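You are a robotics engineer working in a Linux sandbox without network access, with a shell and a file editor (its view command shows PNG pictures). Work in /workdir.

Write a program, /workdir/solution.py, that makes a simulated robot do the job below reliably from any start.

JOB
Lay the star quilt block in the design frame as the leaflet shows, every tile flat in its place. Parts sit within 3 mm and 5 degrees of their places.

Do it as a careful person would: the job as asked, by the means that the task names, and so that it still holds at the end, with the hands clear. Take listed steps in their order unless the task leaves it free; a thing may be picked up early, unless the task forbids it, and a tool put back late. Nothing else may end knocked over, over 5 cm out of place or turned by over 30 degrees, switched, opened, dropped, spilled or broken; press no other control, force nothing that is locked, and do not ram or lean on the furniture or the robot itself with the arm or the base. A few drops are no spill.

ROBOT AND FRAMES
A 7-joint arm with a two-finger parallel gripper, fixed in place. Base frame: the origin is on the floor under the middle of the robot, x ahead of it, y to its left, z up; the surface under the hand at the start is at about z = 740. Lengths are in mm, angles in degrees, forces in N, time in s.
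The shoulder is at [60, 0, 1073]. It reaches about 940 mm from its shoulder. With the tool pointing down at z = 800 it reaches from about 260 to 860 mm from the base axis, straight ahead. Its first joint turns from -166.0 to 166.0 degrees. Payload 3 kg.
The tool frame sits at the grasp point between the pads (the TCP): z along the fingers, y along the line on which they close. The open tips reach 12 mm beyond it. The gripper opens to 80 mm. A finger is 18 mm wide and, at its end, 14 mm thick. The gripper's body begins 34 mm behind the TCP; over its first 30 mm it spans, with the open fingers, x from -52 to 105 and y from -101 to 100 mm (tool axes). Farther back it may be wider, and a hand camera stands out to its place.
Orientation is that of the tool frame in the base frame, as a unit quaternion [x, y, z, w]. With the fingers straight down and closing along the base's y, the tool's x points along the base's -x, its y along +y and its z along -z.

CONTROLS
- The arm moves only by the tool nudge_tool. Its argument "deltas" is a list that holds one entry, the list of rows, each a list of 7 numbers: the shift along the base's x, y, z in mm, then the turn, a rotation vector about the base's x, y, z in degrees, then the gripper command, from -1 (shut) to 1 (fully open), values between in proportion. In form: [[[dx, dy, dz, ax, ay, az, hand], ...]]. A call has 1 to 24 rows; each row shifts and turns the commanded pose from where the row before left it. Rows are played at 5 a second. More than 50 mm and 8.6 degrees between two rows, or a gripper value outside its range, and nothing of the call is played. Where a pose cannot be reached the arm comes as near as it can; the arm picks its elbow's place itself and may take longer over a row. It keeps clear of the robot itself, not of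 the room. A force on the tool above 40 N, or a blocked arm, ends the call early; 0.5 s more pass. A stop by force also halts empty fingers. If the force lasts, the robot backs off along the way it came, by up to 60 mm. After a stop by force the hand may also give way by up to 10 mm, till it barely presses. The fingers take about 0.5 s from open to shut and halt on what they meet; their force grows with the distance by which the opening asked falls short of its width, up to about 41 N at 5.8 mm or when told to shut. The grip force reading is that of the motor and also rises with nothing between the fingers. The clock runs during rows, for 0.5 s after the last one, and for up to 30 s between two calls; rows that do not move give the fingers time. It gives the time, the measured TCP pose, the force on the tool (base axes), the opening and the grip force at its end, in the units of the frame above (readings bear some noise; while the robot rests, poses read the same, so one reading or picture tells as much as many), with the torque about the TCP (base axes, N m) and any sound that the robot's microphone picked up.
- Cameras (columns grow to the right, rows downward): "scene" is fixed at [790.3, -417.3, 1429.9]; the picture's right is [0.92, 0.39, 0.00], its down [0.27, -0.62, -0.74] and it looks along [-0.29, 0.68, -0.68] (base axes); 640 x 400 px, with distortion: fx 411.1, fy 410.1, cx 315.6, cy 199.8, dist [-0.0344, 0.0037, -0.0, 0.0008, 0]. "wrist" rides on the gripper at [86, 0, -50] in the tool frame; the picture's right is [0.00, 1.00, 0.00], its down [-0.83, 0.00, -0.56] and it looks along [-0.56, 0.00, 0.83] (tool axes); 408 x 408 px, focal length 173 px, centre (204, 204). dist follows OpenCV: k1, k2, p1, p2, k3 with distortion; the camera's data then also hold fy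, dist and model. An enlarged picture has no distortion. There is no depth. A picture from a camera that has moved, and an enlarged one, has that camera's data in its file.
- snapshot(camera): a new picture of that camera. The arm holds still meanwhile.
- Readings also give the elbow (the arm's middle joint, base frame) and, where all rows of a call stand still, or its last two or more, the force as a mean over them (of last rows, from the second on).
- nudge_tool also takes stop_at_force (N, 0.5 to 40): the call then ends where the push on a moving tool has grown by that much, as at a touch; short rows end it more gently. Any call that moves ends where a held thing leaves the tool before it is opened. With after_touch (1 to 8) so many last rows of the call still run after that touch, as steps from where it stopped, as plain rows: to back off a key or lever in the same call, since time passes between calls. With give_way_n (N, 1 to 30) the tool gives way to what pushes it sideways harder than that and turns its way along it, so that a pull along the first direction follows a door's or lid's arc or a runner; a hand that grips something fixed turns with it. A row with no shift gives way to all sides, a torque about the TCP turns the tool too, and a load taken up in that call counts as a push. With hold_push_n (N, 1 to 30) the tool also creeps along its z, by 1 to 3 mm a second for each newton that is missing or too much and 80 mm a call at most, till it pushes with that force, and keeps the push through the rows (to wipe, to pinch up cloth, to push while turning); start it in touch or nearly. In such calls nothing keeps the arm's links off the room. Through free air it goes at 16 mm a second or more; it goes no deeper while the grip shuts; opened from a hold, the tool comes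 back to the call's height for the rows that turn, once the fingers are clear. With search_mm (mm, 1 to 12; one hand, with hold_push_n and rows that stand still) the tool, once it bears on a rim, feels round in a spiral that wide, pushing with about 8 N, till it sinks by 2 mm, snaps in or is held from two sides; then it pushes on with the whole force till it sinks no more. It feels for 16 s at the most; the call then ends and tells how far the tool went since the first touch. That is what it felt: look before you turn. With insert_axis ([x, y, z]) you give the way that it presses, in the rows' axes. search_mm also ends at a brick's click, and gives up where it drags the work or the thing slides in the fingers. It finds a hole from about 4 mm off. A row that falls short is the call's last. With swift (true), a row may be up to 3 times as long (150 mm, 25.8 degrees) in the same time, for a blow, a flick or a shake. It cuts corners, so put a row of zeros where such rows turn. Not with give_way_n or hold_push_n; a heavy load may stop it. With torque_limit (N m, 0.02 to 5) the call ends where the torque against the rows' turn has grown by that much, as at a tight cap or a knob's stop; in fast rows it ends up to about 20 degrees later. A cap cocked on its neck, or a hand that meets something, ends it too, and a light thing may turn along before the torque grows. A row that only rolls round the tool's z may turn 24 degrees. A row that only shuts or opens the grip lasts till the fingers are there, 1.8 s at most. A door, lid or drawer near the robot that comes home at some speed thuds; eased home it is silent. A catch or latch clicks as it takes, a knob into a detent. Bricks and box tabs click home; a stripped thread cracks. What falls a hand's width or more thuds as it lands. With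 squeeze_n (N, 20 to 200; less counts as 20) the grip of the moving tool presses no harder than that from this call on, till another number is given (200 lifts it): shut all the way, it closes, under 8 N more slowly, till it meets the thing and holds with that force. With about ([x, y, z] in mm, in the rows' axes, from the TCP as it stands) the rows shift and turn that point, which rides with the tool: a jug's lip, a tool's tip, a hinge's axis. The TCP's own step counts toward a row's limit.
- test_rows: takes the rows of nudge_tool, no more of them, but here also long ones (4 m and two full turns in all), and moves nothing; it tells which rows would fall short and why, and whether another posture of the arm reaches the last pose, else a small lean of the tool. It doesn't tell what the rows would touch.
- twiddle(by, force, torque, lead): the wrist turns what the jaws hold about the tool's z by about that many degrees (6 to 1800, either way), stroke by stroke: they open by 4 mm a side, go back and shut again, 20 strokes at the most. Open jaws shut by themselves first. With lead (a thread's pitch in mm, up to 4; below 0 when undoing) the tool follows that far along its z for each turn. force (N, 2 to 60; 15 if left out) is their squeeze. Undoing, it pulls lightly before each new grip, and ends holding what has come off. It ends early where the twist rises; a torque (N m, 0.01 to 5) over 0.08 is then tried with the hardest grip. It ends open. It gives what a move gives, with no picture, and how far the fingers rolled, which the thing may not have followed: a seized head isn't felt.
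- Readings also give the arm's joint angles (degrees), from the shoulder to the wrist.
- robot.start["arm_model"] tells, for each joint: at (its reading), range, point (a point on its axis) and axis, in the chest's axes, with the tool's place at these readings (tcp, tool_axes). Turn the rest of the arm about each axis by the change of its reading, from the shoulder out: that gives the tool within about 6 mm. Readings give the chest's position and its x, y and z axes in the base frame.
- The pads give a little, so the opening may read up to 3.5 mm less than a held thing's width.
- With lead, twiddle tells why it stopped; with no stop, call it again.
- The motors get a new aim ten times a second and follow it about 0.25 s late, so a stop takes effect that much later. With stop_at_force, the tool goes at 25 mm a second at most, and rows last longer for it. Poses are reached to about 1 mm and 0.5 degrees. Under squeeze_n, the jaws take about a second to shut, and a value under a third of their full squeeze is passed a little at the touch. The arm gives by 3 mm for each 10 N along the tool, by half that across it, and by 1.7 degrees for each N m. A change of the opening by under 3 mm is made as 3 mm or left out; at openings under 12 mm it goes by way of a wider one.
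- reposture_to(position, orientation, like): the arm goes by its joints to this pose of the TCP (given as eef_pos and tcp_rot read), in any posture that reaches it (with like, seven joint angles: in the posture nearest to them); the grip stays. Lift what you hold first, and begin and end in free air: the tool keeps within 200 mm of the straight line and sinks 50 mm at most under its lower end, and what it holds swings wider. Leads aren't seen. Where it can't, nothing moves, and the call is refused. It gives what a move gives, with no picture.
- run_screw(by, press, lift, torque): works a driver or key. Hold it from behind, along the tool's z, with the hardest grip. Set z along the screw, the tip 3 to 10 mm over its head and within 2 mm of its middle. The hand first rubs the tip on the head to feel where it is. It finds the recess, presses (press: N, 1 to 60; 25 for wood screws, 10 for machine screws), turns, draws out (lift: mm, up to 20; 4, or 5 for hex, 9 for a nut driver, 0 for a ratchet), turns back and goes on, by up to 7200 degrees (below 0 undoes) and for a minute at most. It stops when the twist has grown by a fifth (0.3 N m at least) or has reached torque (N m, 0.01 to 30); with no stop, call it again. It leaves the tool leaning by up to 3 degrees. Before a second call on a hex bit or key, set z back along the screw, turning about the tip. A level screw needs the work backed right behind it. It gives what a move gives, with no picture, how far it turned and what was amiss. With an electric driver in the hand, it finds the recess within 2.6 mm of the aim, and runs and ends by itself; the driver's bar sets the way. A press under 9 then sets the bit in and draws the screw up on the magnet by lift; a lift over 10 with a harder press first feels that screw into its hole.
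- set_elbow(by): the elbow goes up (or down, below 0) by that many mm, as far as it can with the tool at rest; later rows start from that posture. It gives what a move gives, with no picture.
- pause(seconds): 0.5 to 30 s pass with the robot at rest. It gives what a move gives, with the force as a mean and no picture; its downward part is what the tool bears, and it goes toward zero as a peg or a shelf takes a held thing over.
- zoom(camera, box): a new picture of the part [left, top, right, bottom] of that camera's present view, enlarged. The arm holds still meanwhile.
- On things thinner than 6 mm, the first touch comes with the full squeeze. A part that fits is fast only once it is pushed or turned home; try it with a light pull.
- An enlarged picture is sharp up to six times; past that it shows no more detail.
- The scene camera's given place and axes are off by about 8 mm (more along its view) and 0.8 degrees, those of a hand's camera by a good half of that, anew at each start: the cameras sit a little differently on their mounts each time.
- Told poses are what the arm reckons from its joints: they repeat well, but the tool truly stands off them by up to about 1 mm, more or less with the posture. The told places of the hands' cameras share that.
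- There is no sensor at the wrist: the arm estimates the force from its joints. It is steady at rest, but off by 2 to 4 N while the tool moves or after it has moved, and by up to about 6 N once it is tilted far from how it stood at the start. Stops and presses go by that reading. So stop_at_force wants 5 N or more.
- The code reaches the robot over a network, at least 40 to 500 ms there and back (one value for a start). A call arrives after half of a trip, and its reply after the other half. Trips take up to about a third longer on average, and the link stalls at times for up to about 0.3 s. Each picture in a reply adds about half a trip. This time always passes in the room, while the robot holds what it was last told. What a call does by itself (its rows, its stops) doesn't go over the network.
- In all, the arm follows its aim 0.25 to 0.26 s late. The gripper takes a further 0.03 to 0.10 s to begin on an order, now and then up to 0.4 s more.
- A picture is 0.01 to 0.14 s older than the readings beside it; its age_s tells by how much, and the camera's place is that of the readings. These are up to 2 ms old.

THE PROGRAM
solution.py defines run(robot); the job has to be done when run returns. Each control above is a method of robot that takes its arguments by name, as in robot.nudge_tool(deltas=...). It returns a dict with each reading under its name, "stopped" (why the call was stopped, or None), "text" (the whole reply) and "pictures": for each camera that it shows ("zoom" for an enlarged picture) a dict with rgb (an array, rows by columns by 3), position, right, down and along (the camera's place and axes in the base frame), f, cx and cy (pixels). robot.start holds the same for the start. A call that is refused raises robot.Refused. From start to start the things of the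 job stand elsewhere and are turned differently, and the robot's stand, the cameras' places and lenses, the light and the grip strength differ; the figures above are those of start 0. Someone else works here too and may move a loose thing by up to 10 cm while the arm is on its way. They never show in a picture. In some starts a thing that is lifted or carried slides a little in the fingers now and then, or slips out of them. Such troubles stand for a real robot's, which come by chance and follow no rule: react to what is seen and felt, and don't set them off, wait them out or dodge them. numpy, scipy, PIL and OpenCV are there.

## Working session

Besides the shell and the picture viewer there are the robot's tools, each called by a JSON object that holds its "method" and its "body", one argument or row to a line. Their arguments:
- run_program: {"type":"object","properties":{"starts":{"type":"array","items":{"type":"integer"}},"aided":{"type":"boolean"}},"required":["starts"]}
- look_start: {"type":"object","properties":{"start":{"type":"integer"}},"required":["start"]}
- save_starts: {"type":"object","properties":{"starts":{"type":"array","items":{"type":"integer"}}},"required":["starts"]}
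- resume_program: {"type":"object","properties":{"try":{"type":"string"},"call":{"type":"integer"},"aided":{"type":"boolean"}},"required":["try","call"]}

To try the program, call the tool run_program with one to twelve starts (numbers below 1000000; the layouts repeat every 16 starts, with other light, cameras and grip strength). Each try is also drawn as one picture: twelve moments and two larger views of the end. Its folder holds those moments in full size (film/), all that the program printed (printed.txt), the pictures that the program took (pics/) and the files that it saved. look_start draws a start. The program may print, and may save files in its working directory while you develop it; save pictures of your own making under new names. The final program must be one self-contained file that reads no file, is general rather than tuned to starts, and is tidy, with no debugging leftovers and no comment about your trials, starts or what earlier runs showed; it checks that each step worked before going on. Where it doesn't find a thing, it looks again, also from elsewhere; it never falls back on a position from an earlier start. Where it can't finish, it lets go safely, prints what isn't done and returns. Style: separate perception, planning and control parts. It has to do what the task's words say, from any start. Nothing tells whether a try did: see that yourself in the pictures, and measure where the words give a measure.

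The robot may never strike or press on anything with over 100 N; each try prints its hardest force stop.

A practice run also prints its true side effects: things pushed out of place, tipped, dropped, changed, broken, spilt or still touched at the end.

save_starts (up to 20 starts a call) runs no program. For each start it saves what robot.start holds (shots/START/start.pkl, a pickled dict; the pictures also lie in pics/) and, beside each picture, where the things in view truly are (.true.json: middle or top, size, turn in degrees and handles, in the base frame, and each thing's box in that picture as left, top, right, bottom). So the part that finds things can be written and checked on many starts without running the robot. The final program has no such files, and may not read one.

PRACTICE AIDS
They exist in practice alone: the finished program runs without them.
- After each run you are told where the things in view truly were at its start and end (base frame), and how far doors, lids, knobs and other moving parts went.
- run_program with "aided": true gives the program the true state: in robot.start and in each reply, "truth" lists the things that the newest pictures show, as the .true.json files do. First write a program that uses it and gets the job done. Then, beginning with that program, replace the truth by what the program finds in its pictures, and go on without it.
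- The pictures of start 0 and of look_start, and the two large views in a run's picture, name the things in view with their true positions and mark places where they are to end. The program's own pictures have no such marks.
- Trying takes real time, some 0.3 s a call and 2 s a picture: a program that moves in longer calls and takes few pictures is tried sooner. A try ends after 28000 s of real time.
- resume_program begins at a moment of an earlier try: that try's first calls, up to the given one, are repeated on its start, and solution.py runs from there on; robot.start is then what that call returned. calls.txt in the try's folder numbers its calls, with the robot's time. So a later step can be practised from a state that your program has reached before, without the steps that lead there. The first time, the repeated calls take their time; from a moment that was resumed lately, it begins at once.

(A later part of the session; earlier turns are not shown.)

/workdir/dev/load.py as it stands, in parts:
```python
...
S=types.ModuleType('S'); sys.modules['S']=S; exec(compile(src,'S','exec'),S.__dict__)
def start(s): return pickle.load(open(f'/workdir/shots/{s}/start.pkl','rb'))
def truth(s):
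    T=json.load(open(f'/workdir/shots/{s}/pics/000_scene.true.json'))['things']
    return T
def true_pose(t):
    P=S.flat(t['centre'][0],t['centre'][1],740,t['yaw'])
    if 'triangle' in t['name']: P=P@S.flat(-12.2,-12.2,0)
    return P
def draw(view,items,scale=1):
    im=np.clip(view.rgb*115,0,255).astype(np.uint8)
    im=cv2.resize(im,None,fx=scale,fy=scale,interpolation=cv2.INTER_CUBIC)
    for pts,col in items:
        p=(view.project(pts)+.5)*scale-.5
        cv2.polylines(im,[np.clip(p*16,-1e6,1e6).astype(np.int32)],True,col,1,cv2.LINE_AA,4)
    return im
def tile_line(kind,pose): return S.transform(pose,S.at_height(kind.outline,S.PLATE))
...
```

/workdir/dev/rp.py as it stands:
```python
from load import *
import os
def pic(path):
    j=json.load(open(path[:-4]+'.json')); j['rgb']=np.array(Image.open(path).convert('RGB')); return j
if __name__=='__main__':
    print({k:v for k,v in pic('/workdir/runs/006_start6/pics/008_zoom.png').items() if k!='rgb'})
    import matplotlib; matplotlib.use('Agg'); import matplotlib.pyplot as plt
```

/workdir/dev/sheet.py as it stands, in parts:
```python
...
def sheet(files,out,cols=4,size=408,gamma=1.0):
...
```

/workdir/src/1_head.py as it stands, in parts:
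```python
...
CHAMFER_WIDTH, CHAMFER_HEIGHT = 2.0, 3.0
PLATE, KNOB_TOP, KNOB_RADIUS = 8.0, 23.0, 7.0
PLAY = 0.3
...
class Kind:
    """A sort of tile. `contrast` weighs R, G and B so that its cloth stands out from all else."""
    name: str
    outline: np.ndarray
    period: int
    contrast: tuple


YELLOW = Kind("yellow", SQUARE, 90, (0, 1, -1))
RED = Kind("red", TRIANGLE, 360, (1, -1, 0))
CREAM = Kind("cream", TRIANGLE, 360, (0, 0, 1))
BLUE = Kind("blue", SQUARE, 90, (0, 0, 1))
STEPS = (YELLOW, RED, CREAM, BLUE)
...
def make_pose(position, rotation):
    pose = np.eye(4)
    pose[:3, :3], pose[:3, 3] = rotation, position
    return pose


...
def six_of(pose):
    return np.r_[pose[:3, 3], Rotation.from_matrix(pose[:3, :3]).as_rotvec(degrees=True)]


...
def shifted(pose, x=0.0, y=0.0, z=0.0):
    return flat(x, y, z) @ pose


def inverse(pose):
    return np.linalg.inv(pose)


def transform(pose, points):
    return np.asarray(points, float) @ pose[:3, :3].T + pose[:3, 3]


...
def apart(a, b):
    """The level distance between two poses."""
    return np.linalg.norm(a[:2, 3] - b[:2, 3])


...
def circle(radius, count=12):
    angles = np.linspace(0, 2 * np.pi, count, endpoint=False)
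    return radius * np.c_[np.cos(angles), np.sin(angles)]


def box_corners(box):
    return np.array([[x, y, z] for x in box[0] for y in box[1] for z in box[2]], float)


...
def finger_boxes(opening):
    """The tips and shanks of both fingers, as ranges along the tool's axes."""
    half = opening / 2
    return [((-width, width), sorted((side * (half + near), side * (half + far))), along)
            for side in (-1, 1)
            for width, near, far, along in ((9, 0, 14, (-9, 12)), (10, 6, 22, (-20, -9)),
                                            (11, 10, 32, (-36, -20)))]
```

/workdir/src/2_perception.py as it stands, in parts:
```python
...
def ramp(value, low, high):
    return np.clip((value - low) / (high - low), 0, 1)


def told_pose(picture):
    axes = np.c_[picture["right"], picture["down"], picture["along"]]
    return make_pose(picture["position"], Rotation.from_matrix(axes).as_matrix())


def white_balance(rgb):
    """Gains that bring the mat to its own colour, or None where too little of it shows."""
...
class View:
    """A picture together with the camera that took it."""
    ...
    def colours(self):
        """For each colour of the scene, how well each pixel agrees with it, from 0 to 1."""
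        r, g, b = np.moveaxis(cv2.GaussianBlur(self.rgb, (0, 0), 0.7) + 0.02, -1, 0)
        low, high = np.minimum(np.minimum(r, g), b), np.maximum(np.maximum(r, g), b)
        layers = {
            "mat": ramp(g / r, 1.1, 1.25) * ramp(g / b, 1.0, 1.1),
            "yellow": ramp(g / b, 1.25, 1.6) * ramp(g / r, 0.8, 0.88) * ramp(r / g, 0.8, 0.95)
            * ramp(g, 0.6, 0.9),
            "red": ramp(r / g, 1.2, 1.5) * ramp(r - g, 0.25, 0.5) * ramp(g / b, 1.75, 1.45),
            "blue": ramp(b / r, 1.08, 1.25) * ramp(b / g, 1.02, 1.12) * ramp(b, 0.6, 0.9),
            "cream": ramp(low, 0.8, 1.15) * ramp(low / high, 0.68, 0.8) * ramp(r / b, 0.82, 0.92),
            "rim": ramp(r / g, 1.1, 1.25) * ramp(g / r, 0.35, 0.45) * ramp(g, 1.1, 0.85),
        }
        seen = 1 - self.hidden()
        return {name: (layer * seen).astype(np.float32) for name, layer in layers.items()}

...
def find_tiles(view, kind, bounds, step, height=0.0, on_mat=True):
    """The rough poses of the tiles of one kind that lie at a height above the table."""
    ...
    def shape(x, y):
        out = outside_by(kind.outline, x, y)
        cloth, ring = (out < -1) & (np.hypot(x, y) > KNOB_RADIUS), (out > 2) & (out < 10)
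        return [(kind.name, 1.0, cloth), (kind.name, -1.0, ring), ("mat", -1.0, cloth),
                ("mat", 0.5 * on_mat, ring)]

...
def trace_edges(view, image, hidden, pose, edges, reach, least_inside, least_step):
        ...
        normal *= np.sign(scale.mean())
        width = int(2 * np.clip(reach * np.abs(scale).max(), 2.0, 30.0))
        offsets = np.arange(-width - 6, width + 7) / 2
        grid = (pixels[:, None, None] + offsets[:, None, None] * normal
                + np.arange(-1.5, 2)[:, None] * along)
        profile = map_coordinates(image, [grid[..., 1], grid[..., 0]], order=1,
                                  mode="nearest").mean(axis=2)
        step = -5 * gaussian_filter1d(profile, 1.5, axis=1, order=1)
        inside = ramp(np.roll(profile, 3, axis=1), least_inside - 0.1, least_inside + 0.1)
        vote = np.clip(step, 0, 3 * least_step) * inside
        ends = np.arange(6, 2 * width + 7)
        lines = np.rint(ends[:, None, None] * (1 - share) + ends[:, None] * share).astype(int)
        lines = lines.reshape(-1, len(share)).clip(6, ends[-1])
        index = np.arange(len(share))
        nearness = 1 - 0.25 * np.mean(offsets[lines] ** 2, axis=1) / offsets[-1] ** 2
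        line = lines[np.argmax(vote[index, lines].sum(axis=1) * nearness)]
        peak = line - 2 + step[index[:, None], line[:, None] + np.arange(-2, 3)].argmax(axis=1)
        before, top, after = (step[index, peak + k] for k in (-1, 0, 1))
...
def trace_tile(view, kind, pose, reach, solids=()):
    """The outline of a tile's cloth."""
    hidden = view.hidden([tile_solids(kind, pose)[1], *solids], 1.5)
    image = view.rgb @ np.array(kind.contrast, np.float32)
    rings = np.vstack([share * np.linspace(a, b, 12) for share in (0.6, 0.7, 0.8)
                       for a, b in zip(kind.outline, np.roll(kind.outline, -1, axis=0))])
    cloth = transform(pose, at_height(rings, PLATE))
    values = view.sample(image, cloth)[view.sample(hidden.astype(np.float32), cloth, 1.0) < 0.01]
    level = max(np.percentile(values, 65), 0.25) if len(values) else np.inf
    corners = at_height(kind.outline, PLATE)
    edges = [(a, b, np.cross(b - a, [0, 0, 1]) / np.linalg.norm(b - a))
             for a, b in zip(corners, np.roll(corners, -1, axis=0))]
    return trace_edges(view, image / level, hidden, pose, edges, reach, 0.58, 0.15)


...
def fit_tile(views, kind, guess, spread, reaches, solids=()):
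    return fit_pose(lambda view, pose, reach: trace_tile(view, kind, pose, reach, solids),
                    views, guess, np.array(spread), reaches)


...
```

View /tmp/a.png

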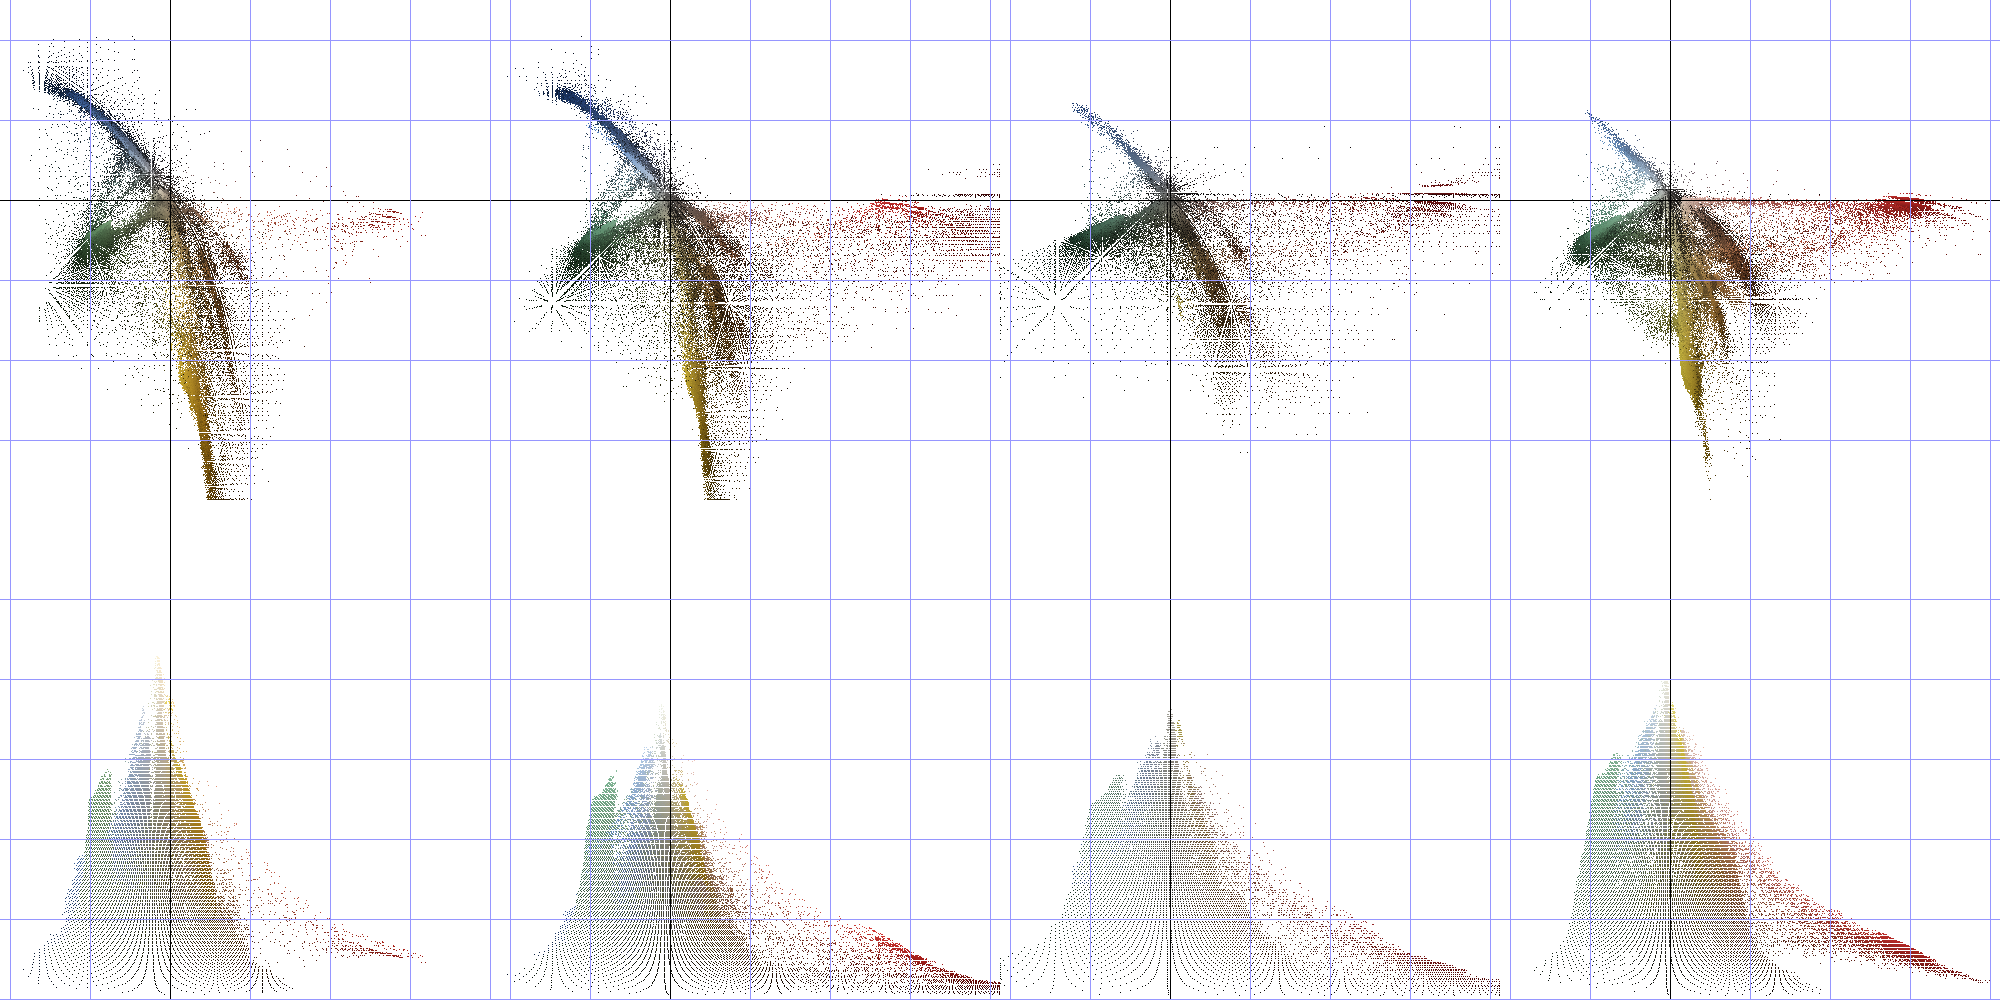

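```bash
cd /workdir; python3 - <<'E'
import re
p='src/1_head.py'; s=open(p).read()
s=s.replace('''    """A sort of tile. `contrast` weighs R, G and B so that its cloth stands out from all else."""''','''    """A sort of tile. The least of its `contrasts` (weights of R, G, B) is high on its cloth alone."""''')
s=s.replace("    contrast: tuple\n","    contrasts: tuple\n")
s=s.replace('(0, 1, -1))','((0, 1, -1.2), (-2.0, 3.2, -1)))').replace('(1, -1, 0))','((1, -1.4, 0),))').replace('TRIANGLE, 360, (0, 0, 1))','TRIANGLE, 360, ((1, -0.6, 0), (0, -0.45, 1)))').replace('SQUARE, 90, (0, 0, 1))','SQUARE, 90, ((0, -0.76, 1),))')
s=s.replace("PLATE, KNOB_TOP, KNOB_RADIUS = 8.0, 23.0, 7.0","PLATE, KNOB_TOP, KNOB_RADIUS = 8.0, 23.0, 6.8")
s=s.replace('''((9, 0, 14, (-9, 12)), (10, 6, 22, (-20, -9)),
                                            (11, 10, 32, (-36, -20)))]''','''((9, 0, 14, (-9, 12)), (10, 6, 22, (-20, -9)),
                                            (11, 12, 32, (-36, -20)))]''')
open(p,'w').write(s)
p='src/2_perception.py'; s=open(p).read()
s=s.replace('''        inside = ramp(np.roll(profile, 3, axis=1), least_inside - 0.1, least_inside + 0.1)
''','''        inner, outer = np.roll(profile, 3, axis=1), np.roll(profile, -3, axis=1)
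        inside = (ramp(inner, least_inside - 0.1, least_inside + 0.1)
                  * ramp(1 - outer / np.maximum(inner, 1e-3), 0.2, 0.7))
''')
s=s.replace("image = view.rgb @ np.array(kind.contrast, np.float32)","image = (view.rgb @ np.array(kind.contrasts, np.float32).T).min(axis=-1)")
s=s.replace("max(np.percentile(values, 65), 0.25)","max(np.percentile(values, 65), 0.15)").replace("reach, 0.58, 0.15)","reach, 0.3, 0.13)")
s=s.replace('''            "yellow": ramp(g / b, 1.25, 1.6) * ramp(g / r, 0.8, 0.88) * ramp(r / g, 0.8, 0.95)
            * ramp(g, 0.6, 0.9),
            "red": ramp(r / g, 1.2, 1.5) * ramp(r - g, 0.25, 0.5) * ramp(g / b, 1.75, 1.45),
            "blue": ramp(b / r, 1.08, 1.25) * ramp(b / g, 1.02, 1.12) * ramp(b, 0.6, 0.9),
            "cream": ramp(low, 0.8, 1.15) * ramp(low / high, 0.68, 0.8) * ramp(r / b, 0.82, 0.92),
''','''            "yellow": ramp(g / b, 1.25, 1.6) * ramp(r / g, 0.8, 0.95) * ramp(g, 0.3, 0.55)
            * ramp(np.log(r / g) - 0.1 * np.log(g / b), 0.17, 0.09),
            "red": ramp(r / g, 1.2, 1.5) * ramp(r - g, 0.2, 0.4) * ramp(g / b, 1.75, 1.45),
            "blue": ramp(b / r, 1.08, 1.25) * ramp(b / g, 1.02, 1.12) * ramp(b, 0.3, 0.55),
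            "cream": ramp(low, 0.45, 0.8) * ramp(low / high, 0.62, 0.76) * ramp(r / b, 0.86, 0.96),
''')
open(p,'w').write(s)
E
cd dev; sed -i '/matplotlib/d' rp.py; cat > t_fine3.py <<'E'
from rp import *
def hand(opening): return S.finger_boxes(opening)+[((-30,24),(-105,105),(-60,-34))]
ims=[]
for s in (14,6,5):
    d=start(s); T=truth(s); corr=pickle.load(open('/tmp/corr.pkl','rb')).get(s,np.eye(4))
    tool0=S.make_pose(d['eef_pos'],S.Rotation.from_quat(d['tcp_rot']).as_matrix())
    mount=S.inverse(tool0)@S.told_pose(d['pictures']['wrist']); g=S.white_balance(d['pictures']['wrist']['rgb'])
    fs=[f for f in sorted(glob.glob(f'/workdir/runs/006_start{s}/pics/*.png'))[2:] if pic(f)['rgb'].shape[:2]==(408,408)]
    for i,f in enumerate(fs):
        if i%4 in(1,2): continue
        p=pic(f); tool=S.told_pose(p)@S.inverse(mount)
        v=S.View(p,corr,g,tool,[S.transform(tool,S.box_corners(b)) for b in hand([25,25,12,12][i%4])])
        t=min([t for t in T if 'tile' in t['name']],key=lambda t:S.apart(true_pose(t),tool)); k=[k for k in S.STEPS if t['name'].startswith(k.name)][0]
        Pt=S.shifted(true_pose(t),z=44*(i%4==3))
        c=S.find_tiles(v,k,(Pt[:2,3]-130,Pt[:2,3]+130),2.0) if i%4==0 else []
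        f2=S.fit_tile([v],k,Pt,(4,4,4,6,6,6),(9,4,1.5))
        print(s,k.name,[S.six_of(S.inverse(Pt)@q)[[0,1,5]] for q in c],S.six_of(S.inverse(Pt)@f2.pose),f2.count,round(f2.share,2))
        im=draw(v,[(tile_line(k,f2.pose),(255,0,255))])
        for u in S.trace_tile(v,k,f2.pose,1.5).found: cv2.circle(im,(int(round(u[0])),int(round(u[1]))),1,(0,255,255),-1)
        ims.append(im if i%4 else im[140:340,104:304])
sheet(ims,'/tmp/a.png',6,330)
E
python3 t_fine3.py
```

```text
14 cream [array([0., 0., 2.])] [-0.24  0.97  2.35 -0.41 -0.36  0.55] 91 1.0
14 cream [] [-1.67  0.34 -0.06 -0.02 -0.47  0.31] 45 0.68
14 red [array([-0.,  0.,  2.])] [-0.46  0.44  0.22 -2.08  0.89 -0.55] 76 0.72
14 red [] [-0.7  -1.54 -0.03  0.38  0.29  0.21] 32 0.74
14 cream [array([  -4.41,  -81.98, -167.  ]), array([ 1.03, -1.71,  1.  ])] [ 0.85 -1.76  1.99 -0.2   0.16  0.43] 111 1.0
14 cream [] [ 2.66 -0.53  0.51 -0.07  0.02  0.8 ] 51 1.0
6 blue [array([  4.35,  -1.04, -88.  ])] [ 5.61  0.26 -0.03 -0.24 -0.5   0.16] 104 1.0
6 blue [] [ 5.74  0.83 -1.23 -0.92  0.1   0.08] 103 0.89
6 blue [array([-4.29, -1.28, 92.  ])] [-4.61 -1.46  0.31  0.05 -0.16 -0.05] 108 1.0
6 blue [] [-4.74 -1.61 -0.48  0.78  0.45 -0.11] 97 0.97
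6 yellow [array([-4.27,  3.71, 88.  ])] [-3.38  4.49  4.15  0.12 -0.54  0.11] 112 0.84
6 yellow [] [-4.92  2.82  0.54  0.28 -0.15  0.05] 75 0.73
5 red [array([-4.47, -0.12, -1.  ])] [-4.44  0.38  1.72  1.5  -0.05 -0.46] 55 0.68
5 red [] [-5.1   0.72  0.53  6.22 -1.88 -0.42] 32 0.89
5 blue [array([ -2.93,   5.61, -92.  ])] [-3.15  3.29  3.53  0.48 -0.13 -0.42] 124 1.0
5 blue [] [-2.88  4.4   2.66  0.27 -0.28 -0.49] 98 0.94
5 yellow [array([-6.72, -2.62,  1.  ])] [-3.93 -1.71  4.54 -0.27  0.07 -0.16] 104 0.75
5 yellow [] [-4.11 -0.37  3.51 -0.18 -0.88 -0.14] 71 0.74
```

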